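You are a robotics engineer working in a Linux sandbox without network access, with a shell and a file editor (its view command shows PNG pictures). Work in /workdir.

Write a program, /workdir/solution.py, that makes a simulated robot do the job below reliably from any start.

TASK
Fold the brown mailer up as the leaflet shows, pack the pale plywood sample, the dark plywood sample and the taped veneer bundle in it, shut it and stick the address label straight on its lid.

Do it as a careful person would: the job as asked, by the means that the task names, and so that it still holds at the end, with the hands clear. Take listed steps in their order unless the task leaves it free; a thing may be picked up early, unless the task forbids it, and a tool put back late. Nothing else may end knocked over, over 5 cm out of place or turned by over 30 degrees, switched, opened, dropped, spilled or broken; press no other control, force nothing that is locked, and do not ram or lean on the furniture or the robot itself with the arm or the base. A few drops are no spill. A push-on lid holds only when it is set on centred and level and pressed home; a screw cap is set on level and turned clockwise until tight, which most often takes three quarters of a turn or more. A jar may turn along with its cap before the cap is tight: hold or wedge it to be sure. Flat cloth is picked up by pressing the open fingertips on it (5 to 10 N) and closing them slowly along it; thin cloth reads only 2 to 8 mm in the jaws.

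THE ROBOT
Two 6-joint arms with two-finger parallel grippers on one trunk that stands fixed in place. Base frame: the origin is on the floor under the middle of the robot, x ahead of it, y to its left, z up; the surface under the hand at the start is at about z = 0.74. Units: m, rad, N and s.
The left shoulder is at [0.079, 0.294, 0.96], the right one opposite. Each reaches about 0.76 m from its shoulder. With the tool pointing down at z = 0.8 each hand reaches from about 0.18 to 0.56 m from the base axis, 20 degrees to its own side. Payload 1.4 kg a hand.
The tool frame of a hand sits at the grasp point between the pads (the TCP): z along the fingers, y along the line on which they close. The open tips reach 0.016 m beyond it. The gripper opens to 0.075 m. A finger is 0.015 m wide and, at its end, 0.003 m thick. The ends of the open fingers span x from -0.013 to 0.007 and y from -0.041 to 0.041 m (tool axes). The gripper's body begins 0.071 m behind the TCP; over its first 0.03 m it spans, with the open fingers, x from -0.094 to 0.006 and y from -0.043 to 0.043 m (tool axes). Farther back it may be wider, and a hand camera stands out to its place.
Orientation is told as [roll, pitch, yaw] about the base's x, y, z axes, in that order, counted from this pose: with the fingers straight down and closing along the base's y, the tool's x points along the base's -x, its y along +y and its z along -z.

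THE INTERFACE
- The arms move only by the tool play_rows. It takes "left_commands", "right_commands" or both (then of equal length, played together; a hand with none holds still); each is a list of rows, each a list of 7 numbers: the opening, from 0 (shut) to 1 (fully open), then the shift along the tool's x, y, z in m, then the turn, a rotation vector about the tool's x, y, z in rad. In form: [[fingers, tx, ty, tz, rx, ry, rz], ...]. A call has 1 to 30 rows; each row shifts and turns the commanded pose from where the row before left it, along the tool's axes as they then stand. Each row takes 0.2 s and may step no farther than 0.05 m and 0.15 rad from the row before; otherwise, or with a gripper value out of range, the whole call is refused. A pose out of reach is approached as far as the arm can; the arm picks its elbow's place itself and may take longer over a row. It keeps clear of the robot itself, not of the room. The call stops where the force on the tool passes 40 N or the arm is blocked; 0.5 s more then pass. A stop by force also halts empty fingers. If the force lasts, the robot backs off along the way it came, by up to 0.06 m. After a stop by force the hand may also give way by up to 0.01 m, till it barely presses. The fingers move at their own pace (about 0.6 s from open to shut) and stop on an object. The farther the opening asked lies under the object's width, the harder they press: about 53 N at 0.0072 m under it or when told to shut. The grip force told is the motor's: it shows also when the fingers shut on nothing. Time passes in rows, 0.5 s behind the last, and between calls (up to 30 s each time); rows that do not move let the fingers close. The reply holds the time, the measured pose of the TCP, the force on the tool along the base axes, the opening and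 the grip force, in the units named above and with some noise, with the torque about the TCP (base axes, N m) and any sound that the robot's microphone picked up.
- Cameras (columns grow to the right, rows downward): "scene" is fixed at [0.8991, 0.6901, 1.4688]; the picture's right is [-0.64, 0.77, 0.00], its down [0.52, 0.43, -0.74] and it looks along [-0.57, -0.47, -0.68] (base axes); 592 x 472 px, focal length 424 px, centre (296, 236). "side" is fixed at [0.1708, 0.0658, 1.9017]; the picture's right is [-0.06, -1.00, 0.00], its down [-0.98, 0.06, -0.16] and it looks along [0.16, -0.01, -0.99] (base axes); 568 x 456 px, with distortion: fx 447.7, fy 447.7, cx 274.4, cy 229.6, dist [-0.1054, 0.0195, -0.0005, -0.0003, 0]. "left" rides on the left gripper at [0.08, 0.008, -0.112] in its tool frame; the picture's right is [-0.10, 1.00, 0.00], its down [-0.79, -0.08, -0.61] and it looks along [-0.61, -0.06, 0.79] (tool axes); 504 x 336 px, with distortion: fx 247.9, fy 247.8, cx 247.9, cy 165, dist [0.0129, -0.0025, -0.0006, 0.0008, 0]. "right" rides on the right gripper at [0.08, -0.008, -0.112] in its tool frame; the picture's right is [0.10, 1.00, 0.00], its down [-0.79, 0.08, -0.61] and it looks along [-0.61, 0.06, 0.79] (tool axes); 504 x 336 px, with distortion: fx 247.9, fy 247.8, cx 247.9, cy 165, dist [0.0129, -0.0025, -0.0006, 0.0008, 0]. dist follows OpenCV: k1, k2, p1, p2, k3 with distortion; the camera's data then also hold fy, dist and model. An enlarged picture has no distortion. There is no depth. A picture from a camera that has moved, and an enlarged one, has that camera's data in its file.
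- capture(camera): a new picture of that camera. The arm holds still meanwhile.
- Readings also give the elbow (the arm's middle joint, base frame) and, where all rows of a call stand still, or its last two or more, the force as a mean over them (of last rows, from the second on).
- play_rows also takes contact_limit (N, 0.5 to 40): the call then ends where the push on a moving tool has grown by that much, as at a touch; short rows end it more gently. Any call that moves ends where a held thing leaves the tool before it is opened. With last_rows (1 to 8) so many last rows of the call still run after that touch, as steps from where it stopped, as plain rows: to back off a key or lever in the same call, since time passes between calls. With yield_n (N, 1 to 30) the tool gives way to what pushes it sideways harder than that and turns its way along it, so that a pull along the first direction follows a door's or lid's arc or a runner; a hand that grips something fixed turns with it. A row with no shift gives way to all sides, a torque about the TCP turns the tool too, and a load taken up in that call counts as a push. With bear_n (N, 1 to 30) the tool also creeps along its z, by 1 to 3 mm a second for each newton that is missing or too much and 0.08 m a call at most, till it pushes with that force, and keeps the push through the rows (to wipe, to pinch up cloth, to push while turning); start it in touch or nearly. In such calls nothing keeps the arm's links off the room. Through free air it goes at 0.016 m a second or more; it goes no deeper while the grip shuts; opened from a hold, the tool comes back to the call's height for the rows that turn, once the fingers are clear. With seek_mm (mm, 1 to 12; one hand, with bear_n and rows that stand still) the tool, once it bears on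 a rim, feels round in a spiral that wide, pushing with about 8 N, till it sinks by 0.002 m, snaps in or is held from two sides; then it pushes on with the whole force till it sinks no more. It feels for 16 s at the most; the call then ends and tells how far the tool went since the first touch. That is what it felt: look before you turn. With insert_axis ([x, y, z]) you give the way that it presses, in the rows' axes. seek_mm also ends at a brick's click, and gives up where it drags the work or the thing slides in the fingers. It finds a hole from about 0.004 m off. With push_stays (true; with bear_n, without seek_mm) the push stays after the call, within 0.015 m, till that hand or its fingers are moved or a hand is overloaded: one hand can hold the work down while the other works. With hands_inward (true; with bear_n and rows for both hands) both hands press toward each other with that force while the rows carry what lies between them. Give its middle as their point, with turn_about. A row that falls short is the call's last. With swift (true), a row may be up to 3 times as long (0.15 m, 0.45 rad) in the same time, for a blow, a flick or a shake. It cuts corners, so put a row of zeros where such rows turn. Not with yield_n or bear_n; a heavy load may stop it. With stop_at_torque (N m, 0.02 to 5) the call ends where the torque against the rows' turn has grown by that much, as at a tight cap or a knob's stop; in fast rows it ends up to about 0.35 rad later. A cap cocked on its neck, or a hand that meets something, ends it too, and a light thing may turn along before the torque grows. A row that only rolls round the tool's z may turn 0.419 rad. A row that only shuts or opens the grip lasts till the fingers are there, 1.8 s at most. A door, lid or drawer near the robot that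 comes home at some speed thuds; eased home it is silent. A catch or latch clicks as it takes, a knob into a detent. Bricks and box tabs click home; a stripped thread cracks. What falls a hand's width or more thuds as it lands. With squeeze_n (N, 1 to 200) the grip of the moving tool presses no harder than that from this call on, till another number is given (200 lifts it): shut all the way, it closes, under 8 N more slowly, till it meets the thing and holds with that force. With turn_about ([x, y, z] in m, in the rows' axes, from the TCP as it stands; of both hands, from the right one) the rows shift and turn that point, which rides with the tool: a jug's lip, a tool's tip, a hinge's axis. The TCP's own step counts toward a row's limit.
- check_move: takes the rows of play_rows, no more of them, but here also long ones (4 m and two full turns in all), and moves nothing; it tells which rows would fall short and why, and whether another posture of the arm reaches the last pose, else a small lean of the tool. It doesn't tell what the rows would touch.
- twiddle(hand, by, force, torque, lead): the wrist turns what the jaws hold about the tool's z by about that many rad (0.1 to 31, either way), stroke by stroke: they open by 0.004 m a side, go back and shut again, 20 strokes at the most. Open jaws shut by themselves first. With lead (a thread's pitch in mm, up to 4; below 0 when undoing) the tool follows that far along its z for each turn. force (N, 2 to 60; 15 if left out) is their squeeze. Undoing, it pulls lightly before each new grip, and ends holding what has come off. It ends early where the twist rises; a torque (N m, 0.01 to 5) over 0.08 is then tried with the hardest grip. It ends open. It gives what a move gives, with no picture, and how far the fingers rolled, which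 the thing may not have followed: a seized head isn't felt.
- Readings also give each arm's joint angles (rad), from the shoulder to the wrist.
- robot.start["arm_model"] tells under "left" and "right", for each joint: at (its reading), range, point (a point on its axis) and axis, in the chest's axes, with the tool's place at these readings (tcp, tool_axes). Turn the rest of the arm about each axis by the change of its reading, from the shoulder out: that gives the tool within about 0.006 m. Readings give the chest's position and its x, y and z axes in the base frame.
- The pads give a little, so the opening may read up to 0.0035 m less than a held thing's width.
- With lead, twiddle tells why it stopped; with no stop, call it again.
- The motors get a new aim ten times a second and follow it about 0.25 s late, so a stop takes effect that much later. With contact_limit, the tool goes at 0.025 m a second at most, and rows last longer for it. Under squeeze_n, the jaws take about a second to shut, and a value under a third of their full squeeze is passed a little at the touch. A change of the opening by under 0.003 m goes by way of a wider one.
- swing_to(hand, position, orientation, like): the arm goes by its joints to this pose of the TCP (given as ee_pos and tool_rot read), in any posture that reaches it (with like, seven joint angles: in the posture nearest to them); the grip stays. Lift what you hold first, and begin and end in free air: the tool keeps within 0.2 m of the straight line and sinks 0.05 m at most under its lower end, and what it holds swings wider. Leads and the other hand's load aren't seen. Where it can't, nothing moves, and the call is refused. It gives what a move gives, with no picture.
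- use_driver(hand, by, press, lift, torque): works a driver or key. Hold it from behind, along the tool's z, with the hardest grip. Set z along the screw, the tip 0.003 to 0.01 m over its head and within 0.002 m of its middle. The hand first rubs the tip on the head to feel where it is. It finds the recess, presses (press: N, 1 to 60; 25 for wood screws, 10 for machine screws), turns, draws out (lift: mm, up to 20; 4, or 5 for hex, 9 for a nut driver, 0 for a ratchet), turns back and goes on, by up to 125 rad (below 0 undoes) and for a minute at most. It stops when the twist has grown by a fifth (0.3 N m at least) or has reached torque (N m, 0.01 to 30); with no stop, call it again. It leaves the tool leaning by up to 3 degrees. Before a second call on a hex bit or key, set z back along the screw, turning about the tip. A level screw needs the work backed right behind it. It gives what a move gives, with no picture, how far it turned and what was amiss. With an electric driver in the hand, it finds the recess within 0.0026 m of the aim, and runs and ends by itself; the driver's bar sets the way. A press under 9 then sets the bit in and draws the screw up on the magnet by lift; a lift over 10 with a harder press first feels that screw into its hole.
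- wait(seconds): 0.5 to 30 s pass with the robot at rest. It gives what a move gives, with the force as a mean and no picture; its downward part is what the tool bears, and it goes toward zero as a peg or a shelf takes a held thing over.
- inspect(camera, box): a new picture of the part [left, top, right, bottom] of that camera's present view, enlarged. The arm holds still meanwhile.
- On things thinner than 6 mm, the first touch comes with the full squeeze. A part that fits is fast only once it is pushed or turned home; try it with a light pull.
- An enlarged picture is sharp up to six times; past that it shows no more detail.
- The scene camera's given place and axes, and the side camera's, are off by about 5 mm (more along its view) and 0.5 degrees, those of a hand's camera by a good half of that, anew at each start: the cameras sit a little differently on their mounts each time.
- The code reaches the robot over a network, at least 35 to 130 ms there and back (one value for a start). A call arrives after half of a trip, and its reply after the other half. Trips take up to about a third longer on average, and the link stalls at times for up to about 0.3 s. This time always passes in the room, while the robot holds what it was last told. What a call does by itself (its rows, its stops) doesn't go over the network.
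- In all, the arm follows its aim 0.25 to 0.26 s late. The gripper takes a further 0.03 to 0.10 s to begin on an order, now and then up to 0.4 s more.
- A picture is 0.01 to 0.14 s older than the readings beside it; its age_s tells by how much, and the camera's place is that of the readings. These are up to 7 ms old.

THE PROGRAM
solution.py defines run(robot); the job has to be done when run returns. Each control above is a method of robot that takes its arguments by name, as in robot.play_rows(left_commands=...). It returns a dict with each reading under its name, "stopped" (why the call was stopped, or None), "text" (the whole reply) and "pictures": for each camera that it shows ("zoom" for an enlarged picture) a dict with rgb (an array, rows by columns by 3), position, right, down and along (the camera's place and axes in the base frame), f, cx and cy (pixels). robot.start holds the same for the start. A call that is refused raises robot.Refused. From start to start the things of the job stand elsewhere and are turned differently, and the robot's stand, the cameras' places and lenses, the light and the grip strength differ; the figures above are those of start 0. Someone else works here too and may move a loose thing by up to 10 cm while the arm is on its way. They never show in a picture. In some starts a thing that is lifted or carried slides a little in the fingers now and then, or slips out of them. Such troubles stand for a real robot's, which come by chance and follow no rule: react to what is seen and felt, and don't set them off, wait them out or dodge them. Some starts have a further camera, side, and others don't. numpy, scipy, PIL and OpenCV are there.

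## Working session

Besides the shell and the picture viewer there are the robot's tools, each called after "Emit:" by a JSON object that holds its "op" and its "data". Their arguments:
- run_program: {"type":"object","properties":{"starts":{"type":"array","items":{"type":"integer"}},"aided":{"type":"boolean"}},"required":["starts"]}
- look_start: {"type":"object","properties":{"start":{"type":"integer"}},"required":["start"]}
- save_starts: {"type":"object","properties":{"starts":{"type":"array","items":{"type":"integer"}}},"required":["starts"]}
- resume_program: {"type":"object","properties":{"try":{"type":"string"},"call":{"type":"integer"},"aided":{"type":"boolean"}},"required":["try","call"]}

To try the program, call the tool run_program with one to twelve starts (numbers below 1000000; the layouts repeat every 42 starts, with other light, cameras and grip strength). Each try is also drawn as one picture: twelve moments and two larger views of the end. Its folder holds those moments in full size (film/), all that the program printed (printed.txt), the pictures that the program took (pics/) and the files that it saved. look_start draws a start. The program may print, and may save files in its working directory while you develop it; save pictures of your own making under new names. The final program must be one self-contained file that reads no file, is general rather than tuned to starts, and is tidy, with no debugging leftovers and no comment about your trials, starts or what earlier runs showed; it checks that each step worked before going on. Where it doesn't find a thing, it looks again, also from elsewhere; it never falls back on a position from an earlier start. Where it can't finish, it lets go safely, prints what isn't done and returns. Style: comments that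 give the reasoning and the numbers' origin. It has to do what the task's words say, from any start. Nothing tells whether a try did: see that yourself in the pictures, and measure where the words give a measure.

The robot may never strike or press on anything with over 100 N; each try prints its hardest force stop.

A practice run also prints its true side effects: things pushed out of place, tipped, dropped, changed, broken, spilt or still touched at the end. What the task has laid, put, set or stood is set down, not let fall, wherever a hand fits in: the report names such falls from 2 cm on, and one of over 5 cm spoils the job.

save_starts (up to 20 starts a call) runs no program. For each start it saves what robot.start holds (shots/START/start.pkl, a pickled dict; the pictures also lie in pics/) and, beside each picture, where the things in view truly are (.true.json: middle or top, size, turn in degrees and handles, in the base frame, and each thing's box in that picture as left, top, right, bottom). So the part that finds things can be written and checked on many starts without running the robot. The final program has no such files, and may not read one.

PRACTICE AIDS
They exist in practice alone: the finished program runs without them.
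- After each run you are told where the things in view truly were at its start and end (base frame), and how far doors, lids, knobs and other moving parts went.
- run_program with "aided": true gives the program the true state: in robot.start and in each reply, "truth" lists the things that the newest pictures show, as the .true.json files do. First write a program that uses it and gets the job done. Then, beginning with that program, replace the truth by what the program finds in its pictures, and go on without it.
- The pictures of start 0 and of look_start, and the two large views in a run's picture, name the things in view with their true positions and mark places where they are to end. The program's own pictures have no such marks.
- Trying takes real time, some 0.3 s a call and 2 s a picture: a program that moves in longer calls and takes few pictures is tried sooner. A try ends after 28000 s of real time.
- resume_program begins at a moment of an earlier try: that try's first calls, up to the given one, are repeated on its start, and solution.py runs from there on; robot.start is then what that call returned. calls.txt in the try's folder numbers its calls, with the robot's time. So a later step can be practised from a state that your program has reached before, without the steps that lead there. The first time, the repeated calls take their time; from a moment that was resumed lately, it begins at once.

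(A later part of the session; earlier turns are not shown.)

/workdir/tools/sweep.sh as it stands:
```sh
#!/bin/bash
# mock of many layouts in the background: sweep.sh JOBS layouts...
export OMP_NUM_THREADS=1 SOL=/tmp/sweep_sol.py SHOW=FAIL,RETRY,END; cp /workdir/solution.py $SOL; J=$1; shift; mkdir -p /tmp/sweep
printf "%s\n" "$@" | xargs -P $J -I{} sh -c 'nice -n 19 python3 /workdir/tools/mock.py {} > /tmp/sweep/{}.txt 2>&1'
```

Emit:
{"op": "run_program", "data": {"starts": [1,7,13,26,33,37], "aided": true}}

```text
start 1: the program ran to its end; ended at 494 s after 240 calls; force stops 0; side effects: none; picture: runs/061_start1/film.png
truly, at the start (base frame, m): brown mailer middle [0.419, 0.118, 0.741], turned 160.0 degrees; pale plywood sample middle [0.266, 0.405, 0.749], turned 127.0 degrees; brown mailer inside top [0.418, 0.115, 0.743], turned 160.0 degrees; dark plywood sample middle [0.612, 0.439, 0.749], turned -114.0 degrees; taped veneer bundle middle [0.43, -0.291, 0.749], turned 15.0 degrees; address label middle [0.573, -0.235, 0.815], turned -53.0 degrees; brown mailer right front ear middle [0.332, 0.249, 0.741], turned to -0.0 degrees (shut 90.0, open 0.0); brown mailer right lid wing middle [0.247, -0.015, 0.741], turned to 0.0 degrees (shut 90.0, open 0.0); brown mailer right outer wall middle [0.293, 0.165, 0.741], turned to 0.0 degrees (shut 90.0, open 0.0); brown mailer right wall top middle [0.26, 0.177, 0.741], turned to 0.0 degrees (shut 90.0, open 0.0); brown mailer right inner wall middle [0.228, 0.189, 0.741], turned to 0.0 degrees (shut 90.0, open 0.0); brown mailer lid middle [0.355, -0.055, 0.741], turned to -0.0 degrees (shut 90.0, open 0.0); brown mailer tuck flap middle [0.325, -0.137, 0.741], turned to -0.0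 degrees (shut 90.0, open 0.0); brown mailer front wall middle [0.452, 0.205, 0.741], turned to 0.0 degrees (shut 90.0, open 0.0); brown mailer right back ear middle [0.268, 0.077, 0.741], turned to 0.0 degrees (shut 90.0, open 0.0); brown mailer back wall middle [0.387, 0.031, 0.741], turned to -0.0 degrees (shut 90.0, open 0.0)
truly, at the end (base frame, m): brown mailer middle [0.381, 0.097, 0.741], turned -106.0 degrees; pale plywood sample middle [0.419, 0.448, 0.749], turned -179.0 degrees; brown mailer inside top [0.385, 0.096, 0.743], turned -106.0 degrees; dark plywood sample middle [0.612, 0.439, 0.749], turned -114.0 degrees; taped veneer bundle middle [0.43, -0.291, 0.749], turned 15.0 degrees; address label middle [0.573, -0.235, 0.815], turned -53.0 degrees; brown mailer left front ear middle [0.351, 0.238, 0.771], turned to -7.1 degrees (shut 90.0, open 0.0); brown mailer front wall middle [0.319, 0.115, 0.773], turned to 84.1 degrees (shut 90.0, open 0.0); brown mailer left outer wall middle [0.419, 0.227, 0.742], turned to 0.4 degrees (shut 90.0, open 0.0); brown mailer left wall top middle [0.428, 0.261, 0.742], turned to 0.0 degrees (shut 90.0, open 0.0); brown mailer left inner wall middle [0.438, 0.293, 0.742], turned to -0.0 degrees (shut 90.0, open 0.0); brown mailer right inner wall middle [0.325, -0.099, 0.742], turned to 0.0 degrees (shut 90.0, open 0.0); brown mailer right wall top middle [0.334, -0.066, 0.742], turned to 0.5 degrees (shut 90.0, open 0.0); brown mailer right front ear middle [0.281, -0.006, 0.771], turned to -7.1 degrees (shut 90.0, open 0.0); brown mailer left back ear middle [0.505, 0.194, 0.742], turned to 0.6 degrees (shut 90.0, open 0.0); brown mailer right outer wall middle [0.344, -0.032, 0.742], turned to 0.0 degrees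 (shut 90.0, open 0.0)
truly, parts that move: brown mailer right front ear turns from 90 (shut) to 0 (open) degrees: -0 at the start, -19.1 to 6.6 on the way, -7.1 at the end; brown mailer right lid wing turns from 90 (shut) to 0 (open) degrees: 0 at the start, 0 to 0.1 on the way, 0.1 at the end; brown mailer right outer wall turns from 90 (shut) to 0 (open) degrees: 0 at the start, 0 to 0.1 on the way, 0 at the end; brown mailer right wall top turns from 90 (shut) to 0 (open) degrees: 0 at the start, 0 to 0.7 on the way, 0.5 at the end; brown mailer right inner wall turns from 90 (shut) to 0 (open) degrees: 0 at the start, 0 to 0 on the way, 0 at the end; brown mailer lid turns from 90 (shut) to 0 (open) degrees: -0 at the start, -0 to 0.1 on the way, 0.1 at the end; brown mailer tuck flap turns from 90 (shut) to 0 (open) degrees: -0 at the start, -0 to -0 on the way, -0 at the end; brown mailer front wall turns from 90 (shut) to 0 (open) degrees: 0 at the start, 0 to 143.3 on the way, 84.1 at the end

start 7: the program ran to its end; ended at 608 s after 288 calls; force stops 0; side effects: none; picture: runs/061_start7/film.png
truly, at the start (base frame, m): brown mailer middle [0.424, 0.028, 0.741], turned -119.0 degrees; pale plywood sample middle [0.392, 0.307, 0.749], turned -126.0 degrees; brown mailer inside top [0.427, 0.026, 0.743], turned -119.0 degrees; dark plywood sample middle [0.581, 0.372, 0.749], turned -15.0 degrees; taped veneer bundle middle [0.296, -0.358, 0.749], turned 31.0 degrees; address label middle [0.477, -0.392, 0.815], turned -64.0 degrees; brown mailer right wall top middle [0.34, -0.121, 0.741], turned to 0.0 degrees (shut 90.0, open 0.0); brown mailer right inner wall middle [0.324, -0.151, 0.741], turned to 0.0 degrees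 (shut 90.0, open 0.0); brown mailer right outer wall middle [0.357, -0.09, 0.741], turned to 0.0 degrees (shut 90.0, open 0.0); brown mailer left front ear middle [0.406, 0.183, 0.741], turned to -0.0 degrees (shut 90.0, open 0.0); brown mailer right front ear middle [0.281, -0.039, 0.741], turned to -0.0 degrees (shut 90.0, open 0.0); brown mailer front wall middle [0.343, 0.073, 0.741], turned to 0.0 degrees (shut 90.0, open 0.0); brown mailer right back ear middle [0.441, -0.128, 0.741], turned to 0.0 degrees (shut 90.0, open 0.0); brown mailer left outer wall middle [0.49, 0.145, 0.741], turned to 0.0 degrees (shut 90.0, open 0.0); brown mailer left wall top middle [0.507, 0.176, 0.741], turned to 0.0 degrees (shut 90.0, open 0.0); brown mailer left inner wall middle [0.523, 0.206, 0.741], turned to 0.0 degrees (shut 90.0, open 0.0)
truly, at the end (base frame, m): brown mailer middle [0.379, -0.019, 0.741], turned -80.0 degrees; pale plywood sample middle [0.396, 0.409, 0.749], turned 180.0 degrees; brown mailer inside top [0.383, -0.018, 0.743], turned -80.0 degrees; dark plywood sample middle [0.581, 0.372, 0.749], turned -15.0 degrees; taped veneer bundle middle [0.353, -0.45, 0.749], turned -121.0 degrees; address label middle [0.477, -0.392, 0.815], turned -64.0 degrees; brown mailer right front ear middle [0.335, -0.156, 0.771], turned to -7.9 degrees (shut 90.0, open 0.0); brown mailer left inner wall middle [0.343, 0.182, 0.742], turned to 0.2 degrees (shut 90.0, open 0.0); brown mailer left front ear middle [0.289, 0.094, 0.771], turned to -8.9 degrees (shut 90.0, open 0.0); brown mailer left wall top middle [0.349, 0.148, 0.742], turned to 0.1 degrees (shut 90.0, open 0.0); brown mailer right inner wall middle [0.416, -0.22, 0.744], turned to 0.9 degrees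 (shut 90.0, open 0.0); brown mailer right wall top middle [0.41, -0.186, 0.742], turned to 1.0 degrees (shut 90.0, open 0.0); brown mailer left lid wing middle [0.503, 0.121, 0.832], turned to 1.2 degrees (shut 90.0, open 0.0); brown mailer left outer wall middle [0.355, 0.114, 0.742], turned to 0.0 degrees (shut 90.0, open 0.0); brown mailer right outer wall middle [0.403, -0.152, 0.742], turned to 0.5 degrees (shut 90.0, open 0.0); brown mailer left back ear middle [0.436, 0.121, 0.765], turned to 3.4 degrees (shut 90.0, open 0.0)
truly, parts that move: brown mailer right wall top turns from 90 (shut) to 0 (open) degrees: 0 at the start, 0 to 1.1 on the way, 1 at the end; brown mailer right inner wall turns from 90 (shut) to 0 (open) degrees: 0 at the start, 0 to 1 on the way, 0.9 at the end; brown mailer right outer wall turns from 90 (shut) to 0 (open) degrees: 0 at the start, -0.2 to 8.3 on the way, 0.5 at the end; brown mailer left front ear turns from 90 (shut) to 0 (open) degrees: -0 at the start, -21.7 to -0 on the way, -8.9 at the end; brown mailer right front ear turns from 90 (shut) to 0 (open) degrees: -0 at the start, -21.7 to 1.3 on the way, -7.9 at the end; brown mailer front wall turns from 90 (shut) to 0 (open) degrees: 0 at the start, 0 to 144.2 on the way, 84 at the end; brown mailer right back ear turns from 90 (shut) to 0 (open) degrees: 0 at the start, 0 to 150.2 on the way, 89.5 at the end; brown mailer left outer wall turns from 90 (shut) to 0 (open) degrees: 0 at the start, 0 to 0.2 on the way, 0 at the end

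start 13: the program ran to its end; ended at 998 s after 591 calls; force stops 1, the hardest at 40 N; side effects: none; picture: runs/061_start13/film.png
truly, at the start (base frame, m): brown mailer middle [0.28, -0.018, 0.741], turned -83.0 degrees; pale plywood sample middle [0.406, 0.333, 0.749], turned -50.0 degrees; brown mailer inside top [0.284, -0.017, 0.743], turned -83.0 degrees; dark plywood sample middle [0.543, 0.229, 0.749], turned 99.0 degrees; taped veneer bundle middle [0.294, -0.392, 0.749], turned -75.0 degrees; address label middle [0.451, -0.303, 0.815], turned -112.0 degrees; brown mailer right inner wall middle [0.304, -0.22, 0.741], turned to 0.0 degrees (shut 90.0, open 0.0); brown mailer left back ear middle [0.356, 0.12, 0.741], turned to 0.0 degrees (shut 90.0, open 0.0); brown mailer right wall top middle [0.3, -0.186, 0.741], turned to 0.0 degrees (shut 90.0, open 0.0); brown mailer left outer wall middle [0.264, 0.116, 0.741], turned to 0.0 degrees (shut 90.0, open 0.0); brown mailer right outer wall middle [0.296, -0.152, 0.741], turned to 0.0 degrees (shut 90.0, open 0.0); brown mailer left wall top middle [0.26, 0.151, 0.741], turned to 0.0 degrees (shut 90.0, open 0.0); brown mailer right back ear middle [0.386, -0.133, 0.741], turned to 0.0 degrees (shut 90.0, open 0.0); brown mailer left inner wall middle [0.256, 0.185, 0.741], turned to 0.0 degrees (shut 90.0, open 0.0); brown mailer back wall middle [0.373, -0.007, 0.741], turned to -0.0 degrees (shut 90.0, open 0.0); brown mailer left lid wing middle [0.451, 0.119, 0.741], turned to 0.0 degrees (shut 90.0, open 0.0)
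truly, at the end (base frame, m): brown mailer middle [0.35, 0.009, 0.742], turned -66.0 degrees; pale plywood sample middle [0.398, 0.406, 0.749], turned 0.0 degrees; brown mailer inside top [0.354, 0.01, 0.743], turned -66.0 degrees; dark plywood sample middle [0.399, 0.525, 0.749], turned 120.0 degrees; taped veneer bundle middle [0.294, -0.392, 0.749], turned -75.0 degrees; address label middle [0.451, -0.303, 0.815], turned -112.0 degrees; brown mailer left lid wing middle [0.438, 0.173, 0.832], turned to 1.3 degrees (shut 90.0, open 0.0); brown mailer right front ear middle [0.339, -0.135, 0.771], turned to -8.0 degrees (shut 90.0, open 0.0); brown mailer left inner wall middle [0.268, 0.196, 0.742], turned to -0.2 degrees (shut 90.0, open 0.0); brown mailer left back ear middle [0.373, 0.158, 0.765], turned to 3.5 degrees (shut 90.0, open 0.0); brown mailer left wall top middle [0.282, 0.164, 0.742], turned to 0.0 degrees (shut 90.0, open 0.0); brown mailer left front ear middle [0.236, 0.097, 0.771], turned to -9.8 degrees (shut 90.0, open 0.0); brown mailer left outer wall middle [0.296, 0.132, 0.742], turned to 0.1 degrees (shut 90.0, open 0.0); label feeder middle [0.486, -0.317, 0.777], turned -112.0 degrees; brown mailer right inner wall middle [0.432, -0.178, 0.743], turned to 0.6 degrees (shut 90.0, open 0.0); brown mailer right wall top middle [0.418, -0.147, 0.742], turned to 0.6 degrees (shut 90.0, open 0.0)
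truly, parts that move: brown mailer right inner wall turns from 90 (shut) to 0 (open) degrees: 0 at the start, 0 to 1.1 on the way, 0.6 at the end; brown mailer left back ear turns from 90 (shut) to 0 (open) degrees: 0 at the start, -0.4 to 14.7 on the way, 3.5 at the end; brown mailer right wall top turns from 90 (shut) to 0 (open) degrees: 0 at the start, 0 to 1.2 on the way, 0.6 at the end; brown mailer left outer wall turns from 90 (shut) to 0 (open) degrees: 0 at the start, -0.1 to 0.8 on the way, 0.1 at the end; brown mailer right outer wall turns from 90 (shut) to 0 (open) degrees: 0 at the start, -0.1 to 6.6 on the way, 0.6 at the end; brown mailer left wall top turns from 90 (shut) to 0 (open) degrees: 0 at the start, 0 to 0.4 on the way, 0 at the end; brown mailer right back ear turns from 90 (shut) to 0 (open) degrees: 0 at the start, 0 to 147.3 on the way, 87.8 at the end; brown mailer left inner wall turns from 90 (shut) to 0 (open) degrees: 0 at the start, -0.2 to 0 on the way, -0.2 at the end

start 26: the program ran to its end; ended at 500 s after 252 calls; force stops 0; side effects: none; picture: runs/061_start26/film.png
truly, at the start (base frame, m): brown mailer middle [0.309, -0.035, 0.741], turned -75.0 degrees; pale plywood sample middle [0.278, 0.283, 0.749], turned 102.0 degrees; brown mailer inside top [0.312, -0.034, 0.743], turned -75.0 degrees; dark plywood sample middle [0.49, 0.361, 0.749], turned -178.0 degrees; taped veneer bundle middle [0.321, -0.379, 0.749], turned 32.0 degrees; address label middle [0.575, -0.262, 0.815], turned -92.0 degrees; brown mailer right wall top middle [0.352, -0.199, 0.741], turned to 0.0 degrees (shut 90.0, open 0.0); brown mailer right inner wall middle [0.36, -0.232, 0.741], turned to 0.0 degrees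 (shut 90.0, open 0.0); brown mailer left wall top middle [0.265, 0.13, 0.741], turned to 0.0 degrees (shut 90.0, open 0.0); brown mailer right outer wall middle [0.343, -0.165, 0.741], turned to 0.0 degrees (shut 90.0, open 0.0); brown mailer left outer wall middle [0.274, 0.096, 0.741], turned to 0.0 degrees (shut 90.0, open 0.0); brown mailer left inner wall middle [0.257, 0.163, 0.741], turned to 0.0 degrees (shut 90.0, open 0.0); brown mailer left back ear middle [0.365, 0.112, 0.741], turned to 0.0 degrees (shut 90.0, open 0.0); brown mailer right front ear middle [0.252, -0.181, 0.741], turned to -0.0 degrees (shut 90.0, open 0.0); brown mailer right back ear middle [0.43, -0.135, 0.741], turned to 0.0 degrees (shut 90.0, open 0.0); brown mailer left front ear middle [0.188, 0.065, 0.741], turned to -0.0 degrees (shut 90.0, open 0.0)
truly, at the end (base frame, m): brown mailer middle [0.387, 0.09, 0.742], turned -135.0 degrees; pale plywood sample middle [0.36, 0.427, 0.749], turned -180.0 degrees; brown mailer inside top [0.39, 0.087, 0.743], turned -135.0 degrees; dark plywood sample middle [0.49, 0.361, 0.749], turned -178.0 degrees; taped veneer bundle middle [0.395, -0.408, 0.749], turned -1.0 degrees; address label middle [0.575, -0.262, 0.815], turned -92.0 degrees; brown mailer front wall middle [0.342, 0.135, 0.773], turned to 86.3 degrees (shut 90.0, open 0.0); brown mailer left front ear middle [0.428, 0.228, 0.771], turned to -10.3 degrees (shut 90.0, open 0.0); brown mailer right front ear middle [0.249, 0.048, 0.771], turned to -10.3 degrees (shut 90.0, open 0.0); brown mailer right inner wall middle [0.243, -0.055, 0.743], turned to -0.0 degrees (shut 90.0, open 0.0); brown mailer right back ear middle [0.38, -0.047, 0.769], turned to 85.5 degrees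 (shut 90.0, open 0.0); brown mailer right lid wing middle [0.437, -0.123, 0.742], turned to 0.1 degrees (shut 90.0, open 0.0); brown mailer left outer wall middle [0.483, 0.185, 0.742], turned to 0.1 degrees (shut 90.0, open 0.0); brown mailer right wall top middle [0.267, -0.031, 0.742], turned to 0.1 degrees (shut 90.0, open 0.0); brown mailer left wall top middle [0.507, 0.21, 0.742], turned to 0.0 degrees (shut 90.0, open 0.0); brown mailer left inner wall middle [0.531, 0.234, 0.742], turned to 0.0 degrees (shut 90.0, open 0.0)
truly, parts that move: brown mailer right wall top turns from 90 (shut) to 0 (open) degrees: 0 at the start, 0 to 0.1 on the way, 0.1 at the end; brown mailer right inner wall turns from 90 (shut) to 0 (open) degrees: 0 at the start, -0.1 to 0 on the way, -0 at the end; brown mailer left wall top turns from 90 (shut) to 0 (open) degrees: 0 at the start, 0 to 0.1 on the way, 0 at the end; brown mailer right outer wall turns from 90 (shut) to 0 (open) degrees: 0 at the start, -0.2 to 0.6 on the way, 0.6 at the end; brown mailer left outer wall turns from 90 (shut) to 0 (open) degrees: 0 at the start, 0 to 0.5 on the way, 0.1 at the end; brown mailer left inner wall turns from 90 (shut) to 0 (open) degrees: 0 at the start, 0 to 0 on the way, 0 at the end; brown mailer left back ear turns from 90 (shut) to 0 (open) degrees: 0 at the start, 0 to 0.1 on the way, 0.1 at the end; brown mailer right front ear turns from 90 (shut) to 0 (open) degrees: -0 at the start, -23.6 to 2.2 on the way, -10.3 at the end

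start 33: the program ran to its end; ended at 534 s after 255 calls; force stops 0; side effects: none; picture: runs/061_start33/film.png
truly, at the start (base frame, m): brown mailer middle [0.448, -0.004, 0.741], turned -111.0 degrees; pale plywood sample middle [0.435, 0.232, 0.749], turned 64.0 degrees; brown mailer inside top [0.452, -0.005, 0.743], turned -111.0 degrees; dark plywood sample middle [0.637, 0.325, 0.749], turned -10.0 degrees; taped veneer bundle middle [0.499, -0.497, 0.749], turned 51.0 degrees; address label middle [0.698, -0.405, 0.815], turned -107.0 degrees; brown mailer front wall middle [0.361, 0.029, 0.741], turned to 0.0 degrees (shut 90.0, open 0.0); brown mailer left front ear middle [0.407, 0.148, 0.741], turned to -0.0 degrees (shut 90.0, open 0.0); brown mailer left outer wall middle [0.495, 0.123, 0.741], turned to 0.0 degrees (shut 90.0, open 0.0); brown mailer right front ear middle [0.317, -0.09, 0.741], turned to -0.0 degrees (shut 90.0, open 0.0); brown mailer left wall top middle [0.508, 0.155, 0.741], turned to 0.0 degrees (shut 90.0, open 0.0); brown mailer left inner wall middle [0.52, 0.188, 0.741], turned to 0.0 degrees (shut 90.0, open 0.0); brown mailer right outer wall middle [0.4, -0.13, 0.741], turned to 0.0 degrees (shut 90.0, open 0.0); brown mailer back wall middle [0.535, -0.036, 0.741], turned to -0.0 degrees (shut 90.0, open 0.0); brown mailer left back ear middle [0.578, 0.083, 0.741], turned to 0.0 degrees (shut 90.0, open 0.0); brown mailer right wall top middle [0.388, -0.163, 0.741], turned to 0.0 degrees (shut 90.0, open 0.0)
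truly, at the end (base frame, m): brown mailer middle [0.348, -0.121, 0.742], turned -49.0 degrees; pale plywood sample middle [0.396, 0.388, 0.749], turned 0.0 degrees; brown mailer inside top [0.352, -0.118, 0.743], turned -49.0 degrees; dark plywood sample middle [0.637, 0.325, 0.749], turned -10.0 degrees; taped veneer bundle middle [0.499, -0.497, 0.749], turned 51.0 degrees; address label middle [0.698, -0.405, 0.815], turned -107.0 degrees; brown mailer front wall middle [0.3, -0.163, 0.773], turned to 85.4 degrees (shut 90.0, open 0.0); brown mailer right front ear middle [0.38, -0.262, 0.771], turned to -9.8 degrees (shut 90.0, open 0.0); brown mailer left lid wing middle [0.385, 0.063, 0.831], turned to 1.3 degrees (shut 90.0, open 0.0); brown mailer left front ear middle [0.213, -0.07, 0.771], turned to -11.0 degrees (shut 90.0, open 0.0); brown mailer right back ear middle [0.462, -0.156, 0.782], turned to 86.9 degrees (shut 90.0, open 0.0); brown mailer right outer wall middle [0.437, -0.223, 0.742], turned to 0.3 degrees (shut 90.0, open 0.0); brown mailer right wall top middle [0.46, -0.249, 0.742], turned to 1.1 degrees (shut 90.0, open 0.0); brown mailer left back ear middle [0.327, 0.029, 0.763], turned to 0.9 degrees (shut 90.0, open 0.0); brown mailer right inner wall middle [0.482, -0.275, 0.743], turned to 1.2 degrees (shut 90.0, open 0.0); brown mailer back wall middle [0.412, -0.066, 0.764], turned to 45.7 degrees (shut 90.0, open 0.0)
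truly, parts that move: brown mailer front wall turns from 90 (shut) to 0 (open) degrees: 0 at the start, 0 to 145.4 on the way, 85.4 at the end; brown mailer left front ear turns from 90 (shut) to 0 (open) degrees: -0 at the start, -25.2 to -0 on the way, -11 at the end; brown mailer left outer wall turns from 90 (shut) to 0 (open) degrees: 0 at the start, -1.8 to 0.5 on the way, -0 at the end; brown mailer right front ear turns from 90 (shut) to 0 (open) degrees: -0 at the start, -25.2 to 4.9 on the way, -9.8 at the end; brown mailer left wall top turns from 90 (shut) to 0 (open) degrees: 0 at the start, -0.5 to 0 on the way, -0.5 at the end; brown mailer left inner wall turns from 90 (shut) to 0 (open) degrees: 0 at the start, -0.4 to 0 on the way, -0.4 at the end; brown mailer right outer wall turns from 90 (shut) to 0 (open) degrees: 0 at the start, 0 to 10.2 on the way, 0.3 at the end; brown mailer back wall turns from 90 (shut) to 0 (open) degrees: -0 at the start, -0.1 to 91.3 on the way, 45.7 at the end

start 37: the program ran to its end; ended at 391 s after 179 calls; force stops 0; side effects: none; picture: runs/061_start37/film.png
truly, at the start (base frame, m): brown mailer middle [0.433, 0.022, 0.741], turned -87.0 degrees; pale plywood sample middle [0.467, 0.347, 0.749], turned -161.0 degrees; brown mailer inside top [0.437, 0.022, 0.743], turned -87.0 degrees; dark plywood sample middle [0.479, 0.536, 0.749], turned 110.0 degrees; taped veneer bundle middle [0.36, -0.363, 0.749], turned -102.0 degrees; address label middle [0.64, -0.236, 0.815], turned -53.0 degrees; brown mailer right inner wall middle [0.444, -0.182, 0.741], turned to 0.0 degrees (shut 90.0, open 0.0); brown mailer right wall top middle [0.442, -0.148, 0.741], turned to 0.0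 degrees (shut 90.0, open 0.0); brown mailer left inner wall middle [0.422, 0.226, 0.741], turned to 0.0 degrees (shut 90.0, open 0.0); brown mailer right front ear middle [0.348, -0.11, 0.741], turned to -0.0 degrees (shut 90.0, open 0.0); brown mailer right outer wall middle [0.44, -0.113, 0.741], turned to 0.0 degrees (shut 90.0, open 0.0); brown mailer left wall top middle [0.424, 0.192, 0.741], turned to 0.0 degrees (shut 90.0, open 0.0)
truly, at the end (base frame, m): brown mailer middle [0.436, 0.022, 0.742], turned -90.0 degrees; pale plywood sample middle [0.379, 0.446, 0.749], turned -180.0 degrees; brown mailer inside top [0.44, 0.022, 0.743], turned -90.0 degrees; dark plywood sample middle [0.479, 0.536, 0.749], turned 110.0 degrees; taped veneer bundle middle [0.36, -0.363, 0.749], turned -102.0 degrees; address label middle [0.64, -0.236, 0.815], turned -53.0 degrees; brown mailer left front ear middle [0.371, 0.15, 0.771], turned to -0.9 degrees (shut 90.0, open 0.0); brown mailer right front ear middle [0.37, -0.105, 0.771], turned to -0.9 degrees (shut 90.0, open 0.0); brown mailer left inner wall middle [0.436, 0.226, 0.743], turned to 0.2 degrees (shut 90.0, open 0.0); brown mailer left wall top middle [0.436, 0.192, 0.742], turned to 0.3 degrees (shut 90.0, open 0.0); brown mailer right inner wall middle [0.435, -0.182, 0.742], turned to -0.0 degrees (shut 90.0, open 0.0); brown mailer left outer wall middle [0.436, 0.157, 0.742], turned to 0.5 degrees (shut 90.0, open 0.0); brown mailer right wall top middle [0.435, -0.148, 0.742], turned to -0.0 degrees (shut 90.0, open 0.0); brown mailer front wall middle [0.371, 0.022, 0.773], turned to 83.8 degrees (shut 90.0, open 0.0); brown mailer right outer wall middle [0.435, -0.113, 0.742], turned to 0.2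 degrees (shut 90.0, open 0.0); brown mailer left back ear middle [0.528, 0.119, 0.769], turned to 94.9 degrees (shut 90.0, open 0.0)
truly, parts that move: brown mailer right inner wall turns from 90 (shut) to 0 (open) degrees: 0 at the start, 0 to 0 on the way, -0 at the end; brown mailer right wall top turns from 90 (shut) to 0 (open) degrees: 0 at the start, 0 to 0 on the way, -0 at the end; brown mailer left inner wall turns from 90 (shut) to 0 (open) degrees: 0 at the start, 0 to 0.2 on the way, 0.2 at the end; brown mailer right front ear turns from 90 (shut) to 0 (open) degrees: -0 at the start, -12.4 to -0 on the way, -0.9 at the end; brown mailer right outer wall turns from 90 (shut) to 0 (open) degrees: 0 at the start, 0 to 0.3 on the way, 0.2 at the end; brown mailer left wall top turns from 90 (shut) to 0 (open) degrees: 0 at the start, 0 to 0.4 on the way, 0.3 at the end; brown mailer left outer wall turns from 90 (shut) to 0 (open) degrees: 0 at the start, 0 to 0.5 on the way, 0.5 at the end; brown mailer left front ear turns from 90 (shut) to 0 (open) degrees: -0 at the start, -1.3 to 1.1 on the way, -0.9 at the end
```

```bash
cd /workdir; for s in 1 7 13 26 33 37; do echo == $s; grep -E "^(STEP|ANG|RETRY|FAIL|END|plan|cost|   !!)" runs/061_start$s/log.txt | cut -c1-170 | awk '!s[$0]++'; done; tail -qn1 /tmp/sweep/*.txt | head -50
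```

```text
== 1
ANG 72.7 [ 419.  118. -200.] {}
STEP crease the front wall 72.7
cost inf
plan haul 0.0 left (-1, -1, 1, 26) [ 419.  118. -200.] [ 439.  118. -116.]
ANG 107.4 [ 446.  110. -117.] {}
cost 0.9232463758343981
plan ear fw 0.9 right (1, -1, 1, 32) 60 hold [-44.  -22.    4.5] [ 0.  0. -1.] 56
   !! stopped in row 4 (right hand): the held thing left the tool; the commanded pose is now the measured one
ANG 225.8 [ 445.  111. -118.] {'fw': 31}
STEP raise the front wall 225.8
cost 6.07221884301811
plan fw 6.1 left 45 hold [66.  44.   4.5] [-0.2 -0.4 -0.9] 72
ANG 299.1 [ 446.  112. -118.] {'fw': 85, 'rfe': -7, 'lfe': -7}
STEP fold a back ear 299.1
cost 0.0789826987311244
plan rbe 0.1 right 146.0 hold fw/-32,98/0/-1 [ 0.  -0.2 -1. ] 3
ANG 356.0 [ 442.  114. -118.] {'fw': 85, 'rfe': -7, 'rbe': 90, 'lfe': -7}
STEP raise the back wall 356.0
plan carry 0.0 -1 [ 30.  -65.1  42.8] [ 0.   0.1 -1. ] [ 442.  114. -118.] [ 382.   94. -106.]
ANG 386.3 [ 381.   97. -106.] {'fw': 84, 'rfe': -7, 'rbe': 90, 'lfe': -7}
RETRY the arms find no way
STEP raise the back wall 386.3
FAIL [1, 1, 1, 3, 0, 0, 0, 0, 0, 0, 0, 0, 0, 0, 0, 0, 0, 0, 0, 0]
ANG 493.7 [ 381.   97. -106.] {'fw': 84, 'rfe': -7, 'rbe': 90, 'lfe': -7}
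== 7
ANG 102.1 [ 424.   28. -119.] {}
STEP crease the front wall 102.1
cost 1.2011765495259112
plan ear fw 1.2 right (1, -1, 1, 26) 60 hold [-44.  -44.    4.5] [ 0.  0. -1.] 56
ANG 156.3 [ 423.   28. -119.] {'fw': 30}
STEP raise the front wall 156.3
cost 4.830751987175948
plan fw 4.8 left -22 hold [ 0.  44.   4.5] [-0.2 -0.4 -0.9] 72
ANG 240.5 [ 424.   28. -120.] {'fw': 86, 'rfe': -9, 'lfe': -9}
STEP fold a back ear 240.5
cost 0.09275506716221571
plan rbe 0.1 right 146.0 hold fw/-32,98/0/1 [ 0.  -0.2 -1. ] 3
ANG 307.3 [ 421.   30. -120.] {'fw': 86, 'rfe': -9, 'rbe': 89, 'lfe': -9}
STEP raise the back wall 307.3
cost 8.23166638949979
plan erect 8.2 right [rbe/142,96/-82/1, rbe/132,98/-50/1] hold fw/-62,98/20/-1
ANG 395.1 [ 419.   30. -121.] {'fw': 86, 'bw': 44, 'rfe': -9, 'rbe': 84, 'lfe': -9}
STEP fold ear lbe 395.1
cost 10.249667895866896
plan lbe 10.2 left -150 hold rbe/142,96/-42/1 [-0.   0.7 -0.7] 3
ANG 457.5 [ 408.   25. -119.] {'fw': 85, 'bw': 46, 'rfe': -9, 'rbe': 90, 'lfe': -9, 'lbe': 4}
STEP fold ear lbe 457.5
cost 5.049386994417297
plan lbe 5.0 left -150 hold rbe/132,98/-42/1 [-0.   0.7 -0.7] 3
ANG 516.8 [ 363.    5. -102.] {'fw': 85, 'bw': 45, 'rfe': -9, 'rbe': 90, 'lfe': -9, 'lbe': 3}
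STEP fold ear lbe 516.8
cost inf
plan carry 0.0 -1 [ 30.  -65.2  42.8] [ 0.   0.1 -1. ] [ 363.    5. -102.] [403.   5. -90.]
ANG 533.3 [404.   4. -91.] {'fw': 84, 'bw': 43, 'rfe': -9, 'rbe': 89, 'lfe': -9, 'lbe': 3}
cost 3.0471366546074967
plan lbe 3.0 left -150 hold rbe/132,98/-50/1 [-0.   0.8 -0.6] 3
ANG 591.0 [379. -19. -80.] {'fw': 84, 'bw': 47, 'rfe': -8, 'rbe': 90, 'lfe': -9, 'lbe': 3}
FAIL [1, 1, 1, 1, 0, 3, 0, 0, 0, 0, 0, 0, 0, 0, 0, 0, 0, 0, 0, 0]
ANG 607.3 [379. -19. -80.] {'fw': 84, 'bw': 47, 'rfe': -8, 'rbe': 90, 'lfe': -9, 'lbe': 3}
== 13
ANG 96.0 [280. -18. -83.] {}
STEP crease the front wall 96.0
cost inf
plan haul 0.1 left (-1, 1, -1, 26) [280. -18. -83.] [ 400.    2. -103.]
RETRY ear slips
ANG 175.1 [281. -22. -84.] {}
STEP crease the front wall 175.1
plan haul 0.5 left (-1, 1, -1, 32) [281. -22. -84.] [ 401.   -2. -104.]
ANG 260.4 [282. -31. -84.] {}
STEP crease the front wall 260.4
plan haul 0.7 right (-1, 1, 1, 38) [282. -31. -84.] [ 402.    -4.3 -104. ]
ANG 289.1 [ 395.    0. -104.] {}
cost 0.977415509850541
plan ear fw 1.0 right (1, -1, 1, 26) 60 hold [-44.  -44.    4.5] [ 0.  0. -1.] 56
   !! stopped in row 4 (right hand): the held thing left the tool; the commanded pose is now the measured one
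ANG 406.0 [ 396.    0. -105.] {'fw': 31}
STEP raise the front wall 406.0
cost 8.44339430998268
plan fw 8.4 left -68 hold [-44.   44.    4.5] [-0.3 -0.3 -0.9] 72
ANG 482.6 [ 396.    0. -105.] {'fw': 78, 'rfe': -10, 'lfe': -10}
STEP fold a back ear 482.6
plan carry 0.0 -1 [ 30.  -70.1  42.1] [ 0.   0.2 -1. ] [ 396.    0. -105.] [ 376.   40. -105.]
ANG 499.2 [ 376.   40. -105.] {'fw': 78, 'rfe': -10, 'lfe': -10}
cost 5.124953601491057
plan rbe 5.1 right 146.0 hold fw/-32,98/10/-1 [ 0.2 -0.2 -1. ] 3
   !! stopped in row 1 (right hand): the force on the tool passed its limit at 40 N (the readings are from after the stop); the commanded pose is now the measured one
RETRY stopped
ANG 534.0 [ 375.   55. -104.] {'fw': 80, 'rfe': -10, 'lfe': -10}
STEP fold a back ear 534.0
cost 2.1289751966708454
plan rbe 2.1 right 146.0 hold fw/-32,98/10/1 [ 0.2 -0.2 -1. ] 3
ANG 600.4 [ 375.   60. -104.] {'fw': 86, 'rfe': -10, 'rbe': 44, 'lfe': -10}
STEP fold a back ear 600.4
cost 1.1077926307916641
plan rbe 1.1 right 148.15 hold fw/-32,98/10/1 [ 0.2 -0.2 -1. ] 3
ANG 667.4 [ 375.   61. -105.] {'fw': 86, 'rfe': -10, 'rbe': 88, 'lfe': -10}
STEP raise the back wall 667.4
plan carry 0.0 -1 [ 30.  -64.3  42.9] [ 0.   0.1 -1. ] [ 375.   61. -105.] [ 395.  -19. -105.]
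ANG 697.0 [ 393.  -17. -105.] {'fw': 86, 'rfe': -10, 'rbe': 88, 'lfe': -10}
cost 7.7801678338783695
plan erect 7.8 right [rbe/142,96/-82/1, rbe/132,98/-50/1] hold fw/-32,98/40/-1
ANG 785.6 [ 391.  -17. -105.] {'fw': 86, 'bw': 44, 'rfe': -10, 'rbe': 87, 'lfe': -10}
STEP fold ear lbe 785.6
cost 8.9499346747068
plan lbe 8.9 left -150 hold rbe/132,98/-42/1 [-0.   0.7 -0.7] 3
ANG 845.7 [361. -35. -93.] {'fw': 85, 'bw': 47, 'rfe': -10, 'rbe': 88, 'lfe': -10, 'lbe': 3}
STEP fold ear lbe 845.7
plan carry 0.0 -1 [ 30.  -64.9  42.9] [ 0.   0.1 -1. ] [361. -35. -93.] [401.  65. -93.]
ANG 863.5 [400.  61. -94.] {'fw': 84, 'bw': 46, 'rfe': -10, 'rbe': 88, 'lfe': -10, 'lbe': 3}
cost 3.3618507661526635
plan lbe 3.4 left -150 hold rbe/132,98/-50/1 [-0.   0.8 -0.6] 3
ANG 922.2 [374.  38. -80.] {'fw': 84, 'bw': 46, 'rfe': -8, 'rbe': 88, 'lfe': -10, 'lbe': 4}
STEP fold ear lbe 922.2
cost 3.539420969676423
plan lbe 3.5 left -150 hold rbe/132,98/-50/1 [-0.   0.8 -0.6] 3
ANG 981.3 [350.   9. -66.] {'fw': 84, 'bw': 47, 'rfe': -8, 'rbe': 88, 'lfe': -10, 'lbe': 4}
FAIL [3, 1, 3, 1, 0, 3, 0, 0, 0, 0, 0, 0, 0, 0, 0, 0, 0, 0, 0, 0]
ANG 997.5 [350.   9. -66.] {'fw': 84, 'bw': 47, 'rfe': -8, 'rbe': 88, 'lfe': -10, 'lbe': 4}
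== 26
ANG 103.2 [309. -35. -75.] {}
STEP crease the front wall 103.2
cost 8.510803419871195
plan ear fw 8.5 right (1, -1, 1, 38) 50 hold [-22.  -22.    4.5] [ 0.1 -0.2 -1. ] 56
   !! right hand out of reach, approached as far as the arm can: row 2 (row 2: the arm would meet the robot's body; short by 0.006 m and 0.017 rad)
   !! right hand out of reach, approached as far as the arm can: row 1 (row 1: the arm would meet the robot's body; short by 0.013 m and 0.052 rad)
   !! right hand out of reach, approached as far as the arm can: row 1 (row 1: the arm would meet the robot's body; short by 0.011 m and 0.052 rad)
   !! right hand out of reach, approached as far as the arm can: row 1 (row 1: the arm would meet the robot's body; short by 0.014 m and 0.07 rad)
   !! right hand out of reach, approached as far as the arm can: row 2 (row 2: the arm would meet the robot's body; short by 0.003 m and 0.017 rad)
ANG 191.6 [309. -35. -75.] {'fw': 24}
STEP raise the front wall 191.6
cost inf
plan haul 0.0 right (1, 1, 1, 26) [309. -35. -75.] [ 389.   85. -135.]
ANG 257.4 [ 387.   89. -135.] {'fw': 24}
cost 4.426596515127082
plan fw 4.4 left -22 hold [-22.   44.    4.5] [-0.1 -0.4 -0.9] 56
ANG 325.6 [ 388.   88. -135.] {'fw': 86, 'rfe': -10, 'lfe': -10}
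STEP fold a back ear 325.6
cost 1.237175272760196
plan rbe 1.2 right 146.0 hold fw/-32,98/0/1 [ 0.  -0.2 -1. ] 3
ANG 392.4 [ 387.   90. -135.] {'fw': 86, 'rfe': -10, 'rbe': 86, 'lfe': -10}
STEP raise the back wall 392.4
RETRY the arms find no way
FAIL [1, 1, 1, 3, 0, 0, 0, 0, 0, 0, 0, 0, 0, 0, 0, 0, 0, 0, 0, 0]
ANG 499.3 [ 387.   90. -135.] {'fw': 86, 'rfe': -10, 'rbe': 86, 'lfe': -10}
== 33
ANG 77.1 [ 448.   -4. -111.] {}
STEP crease the front wall 77.1
cost 1.3384760361109402
plan ear fw 1.3 right (1, -1, 1, 38) 60 hold [-22.  -22.    4.5] [ 0.  0. -1.] 56
ANG 128.9 [ 448.   -4. -111.] {'fw': 31}
STEP raise the front wall 128.9
cost 6.416347854097937
plan fw 6.4 left -22 hold [ 0.  33.   4.5] [-0.3 -0.3 -0.9] 72
ANG 202.5 [ 448.   -4. -111.] {'fw': 86, 'rfe': -11, 'lfe': -11}
STEP fold a back ear 202.5
cost 0.09465290904932856
plan rbe 0.1 right 146.0 hold fw/-32,98/0/1 [ 0.  -0.2 -1. ] 3
ANG 264.0 [ 448.   -2. -110.] {'fw': 86, 'rfe': -11, 'rbe': 87, 'lfe': -11}
STEP raise the back wall 264.0
cost 9.580536452595833
plan erect 9.6 right [rbe/143,83/-90/1, rbe/132,98/-58/1] hold fw/-62,98/30/-1
ANG 349.6 [ 447.   -2. -110.] {'fw': 86, 'bw': 44, 'rfe': -11, 'rbe': 86, 'lfe': -11}
STEP fold ear lbe 349.6
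cost 6.047814411004012
plan lbe 6.0 left -150 hold rbe/132,98/-50/1 [-0.   0.8 -0.6] 3
ANG 405.3 [397. -31. -89.] {'fw': 86, 'bw': 45, 'rfe': -10, 'rbe': 87, 'lfe': -11}
STEP fold ear lbe 405.3
cost 3.0403500246780313
plan lbe 3.0 left -150 hold rbe/132,98/-50/1 [-0.   0.8 -0.6] 3
ANG 461.8 [366. -72. -69.] {'fw': 86, 'bw': 46, 'rfe': -10, 'rbe': 87, 'lfe': -11}
STEP fold ear lbe 461.8
cost 6.0684850175757905
plan lbe 6.1 left -150 hold rbe/132,98/-50/1 [-0.   0.8 -0.6] 3
ANG 518.1 [ 348. -121.  -49.] {'fw': 85, 'bw': 46, 'rfe': -10, 'rbe': 87, 'lfe': -11}
FAIL [1, 1, 1, 1, 0, 3, 0, 0, 0, 0, 0, 0, 0, 0, 0, 0, 0, 0, 0, 0]
ANG 534.1 [ 348. -121.  -49.] {'fw': 85, 'bw': 46, 'rfe': -10, 'rbe': 87, 'lfe': -11}
== 37
   !! stopped in row 4 (left hand): the held thing left the tool; the commanded pose is now the measured one
RETRY stopped
ANG 92.9 [433.  22. -87.] {}
STEP crease the front wall 92.9
cost 6.649406479910704
plan ear fw 6.6 left (-1, -1, -1, 38) 50 hold [22.  33.   4.5] [ 0.1  0.2 -1. ] 40
ANG 145.8 [438.  25. -90.] {'fw': 24}
STEP raise the front wall 145.8
cost 11.274073580231196
plan fw 11.3 right 45 hold [22.  44.   4.5] [ 0.4 -0.2 -0.9] 72
ANG 226.8 [438.  25. -90.] {'fw': 84}
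STEP fold a back ear 226.8
cost 0.15524671040475368
plan lbe 0.2 left -146.0 hold fw/32,98/10/1 [-0.2 -0.2 -1. ] 3
ANG 283.9 [436.  22. -90.] {'fw': 84, 'lbe': 95}
STEP raise the back wall 283.9
cost inf
RETRY the arms find no way
FAIL [1, 1, 1, 3, 0, 0, 0, 0, 0, 0, 0, 0, 0, 0, 0, 0, 0, 0, 0, 0]
ANG 390.4 [436.  22. -90.] {'fw': 84, 'lbe': 95}
```

```bash
cd /workdir; pkill -f sweep.sh; pkill xargs; pkill -f mock.py; for f in /tmp/sweep/*.txt; do echo $(basename $f) $(grep -E "^(start|FAIL|END)" $f); done; awk '/^STEP crease/{n++} n>=1&&n<=2' runs/061_start13/log.txt | cut -c1-130 | head -75
```

```text
0.txt start 0 time 430 cpu 34 FAIL [1, 1, 1, 1, 0, 1, 1, 1, 3, 0, 0, 0, 0, 0, 0, 0, 0, 0, 0, 0]
1.txt start 1 time 841 cpu 62 END [1, 1, 1, 1, 0, 1, 1, 1, 1, 1, 1, 1, 1, 1, 1, 1, 1, 1, 1, 1]
10.txt start 10 time 761 cpu 39 END [1, 1, 1, 1, 0, 1, 1, 1, 1, 1, 1, 1, 1, 1, 1, 1, 1, 1, 1, 1]
11.txt start 11 time 816 cpu 67 END [1, 1, 1, 1, 0, 1, 1, 1, 1, 1, 1, 1, 1, 1, 1, 1, 1, 1, 1, 1]
12.txt
2.txt start 2 time 757 cpu 93 END [1, 1, 1, 1, 0, 1, 1, 1, 1, 1, 1, 1, 1, 1, 1, 1, 1, 1, 1, 3]
3.txt start 3 time 730 cpu 57 END [1, 1, 1, 1, 0, 1, 1, 1, 1, 1, 1, 1, 1, 1, 1, 1, 1, 1, 1, 3]
4.txt start 4 time 839 cpu 104 END [1, 1, 1, 1, 0, 1, 1, 1, 1, 1, 1, 1, 1, 1, 1, 1, 3, 1, 1, 1]
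5.txt start 5 time 176 cpu 199 FAIL [1, 1, 1, 3, 0, 0, 0, 0, 0, 0, 0, 0, 0, 0, 0, 0, 0, 0, 0, 0]
6.txt start 6 time 750 cpu 110 END [1, 1, 1, 1, 0, 1, 1, 1, 1, 1, 1, 1, 1, 1, 1, 3, 3, 1, 1, 1]
7.txt start 7 time 796 cpu 91 END [1, 1, 1, 1, 0, 1, 1, 1, 1, 1, 1, 1, 1, 1, 1, 1, 1, 1, 1, 1]
8.txt start 8 time 810 cpu 63 END [1, 1, 1, 1, 0, 1, 1, 1, 1, 1, 1, 1, 1, 1, 1, 1, 1, 1, 1, 1]
9.txt start 9 time 229 cpu 138 FAIL [1, 1, 1, 3, 0, 0, 0, 0, 0, 0, 0, 0, 0, 0, 0, 0, 0, 0, 0, 0]
STEP crease the front wall 96.0
   no pose left 0
   no pose right 0
   no pose left 0
   no pose right 0
   no pose left 0
   no pose right 0
cost inf
   no pose left 4
plan haul 0.1 left (-1, 1, -1, 26) [280. -18. -83.] [ 400.    2. -103.]
shut 107.3 L[-122 64 7] d[0 6 2] F[-1 0 6] o52 box[0 1 2]0/0 
tilt 109.2 L[-122 69 7] d[0 1 2] F[1 2 8] o52 
clamp 110.7 L[-122 64 6] d[0 -1 1] F[0 1 6] o43 box[0 2 2]-1/0 
EAR 0 42.8
open 111.5 L[-122 62 8] d[-1 0 2] F[0 0 -1] o62 box[1 0 1]0/0 
off 112.7 L[-130 62 25] d[1 -1 1] F[1 0 -1] o62 
shut 119.5 L[-122 67 7] d[0 10 3] F[-2 -3 10] o53 box[1 1 2]0/0 
tilt 120.9 L[-122 71 7] d[0 3 2] F[0 2 9] o50 box[0 1 2]0/0 
clamp 122.4 L[-122 67 6] d[0 2 1] F[0 1 5] o43 box[0 2 2]-1/0 
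EAR 1 42.7
open 123.2 L[-124 62 7] d[-3 0 0] F[-1 -1 0] o62 box[1 0 2]0/0 
off 124.4 L[-130 63 23] d[0 0 -1] F[1 1 -1] o62 
shut 133.4 L[-122 62 7] d[0 4 2] F[-1 -1 4] o55 box[1 1 2]0/0 
tilt 135.4 L[-124 65 7] d[-2 -2 2] F[1 1 6] o50 box[1 1 2]-1/0 
clamp 137.3 L[-125 64 7] d[-3 -1 2] F[0 1 0] o43 box[1 3 2]-1/0 
EAR 2 42.6
open 138.4 L[-119 68 12] d[2 6 6] F[1 1 -1] o63 box[3 0 2]0/0 
off 139.6 L[-128 66 30] d[2 5 5] F[2 1 0] o63 
shut 149.6 L[-121 69 8] d[1 11 3] F[-2 -2 11] o53 
tilt 151.0 L[-121 74 6] d[0 6 1] F[-1 2 13] o50 box[2 0 2]0/0 
clamp 152.4 L[-121 70 6] d[1 5 1] F[0 2 7] o43 box[2 1 2]0/0 
EAR 3 42.6
open 153.3 L[-123 65 7] d[-2 3 0] F[0 -1 1] o62 box[4 -1 1]1/0 
off 154.5 L[-133 62 19] d[-3 0 -5] F[2 2 -1] o62 
shut 164.0 L[-124 60 7] d[-2 3 2] F[-3 -1 11] o54 box[3 0 2]0/0 
tilt 165.4 L[-123 67 7] d[-1 -1 2] F[-3 0 14] o51 box[4 0 1]0/0 bw=4
clamp 166.9 L[-122 64 6] d[0 -1 1] F[-4 0 12] o42 box[4 1 2]0/0 bw=0
EAR 4 42.4
open 168.2 L[-116 68 8] d[5 6 1] F[-1 0 0] o62 box[4 1 2]-1/0 
off 169.5 L[-123 68 21] d[8 5 -3] F[2 3 -1] o62 
RETRY ear slips
ANG 175.1 [281. -22. -84.] {}
STEP crease the front wall 175.1
   no pose left 0
   no pose right 0
   no pose left 0
   no pose right 0
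   no pose left 0
   no pose right 0
cost inf
   no pose left 4
plan haul 0.5 left (-1, 1, -1, 32) [281. -22. -84.] [ 401.   -2. -104.]
shut 186.9 L[-122 63 7] d[0 5 2] F[-1 -1 6] o53 box[-1 1 2]0/0 
tilt 188.8 L[-123 69 7] d[-1 1 2] F[-1 1 8] o51 
clamp 190.3 L[-122 65 7] d[0 1 1] F[1 1 5] o42 box[-1 2 2]0/0 
EAR 0 42.5
open 191.6 L[-123 63 8] d[-2 1 1] F[0 -1 -1] o62 box[0 1 2]0/0 
off 192.9 L[-134 64 25] d[-1 2 1] F[1 2 0] o62 
shut 202.1 L[-124 68 7] d[-2 10 2] F[-4 -2 14] o53 box[-1 2 1]0/0 
tilt 204.1 L[-123 73 7] d[-2 5 2] F[-4 1 11] o54 box[0 2 2]0/0 
clamp 205.5 L[-123 67 7] d[-1 3 2] F[-3 1 10] o43 box[0 3 2]0/0 
EAR 1 43.3
open 206.9 L[-119 65 7] d[2 3 0] F[-1 -2 0] o62 box[2 2 2]0/0 
off 208.2 L[-129 62 19] d[3 -1 -4] F[1 1 -1] o62 
shut 218.2 L[-126 63 7] d[-5 5 2] F[1 1 3] o55 box[1 1 2]0/0 
tilt 219.7 L[-130 64 7] d[-8 -2 2] F[2 2 6] o50 
clamp 221.2 L[-130 62 6] d[-8 -3 1] F[0 1 4] o42 box[1 2 2]0/0 
EAR 2 42.5
open 222.0 L[-128 64 10] d[-7 2 3] F[0 0 -2] o62 box[2 0 1]0/0 
off 223.4 L[-139 63 27] d[-7 1 4] F[1 1 -2] o62 
shut 233.9 L[-129 67 8] d[-7 9 2] F[-11 -3 23] o52 
tilt 235.9 L[-127 71 7] d[-6 2 1] F[-8 0 19] o51 box[2 1 2]0/0 
clamp 237.3 L[-124 67 7] d[-2 2 1] F[-6 0 16] o43 box[6 1 2]0/0 
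EAR 3 43.1
open 238.7 L[-108 67 7] d[13 5 0] F[-1 -2 1] o62 box[11 0 1]0/0 
```

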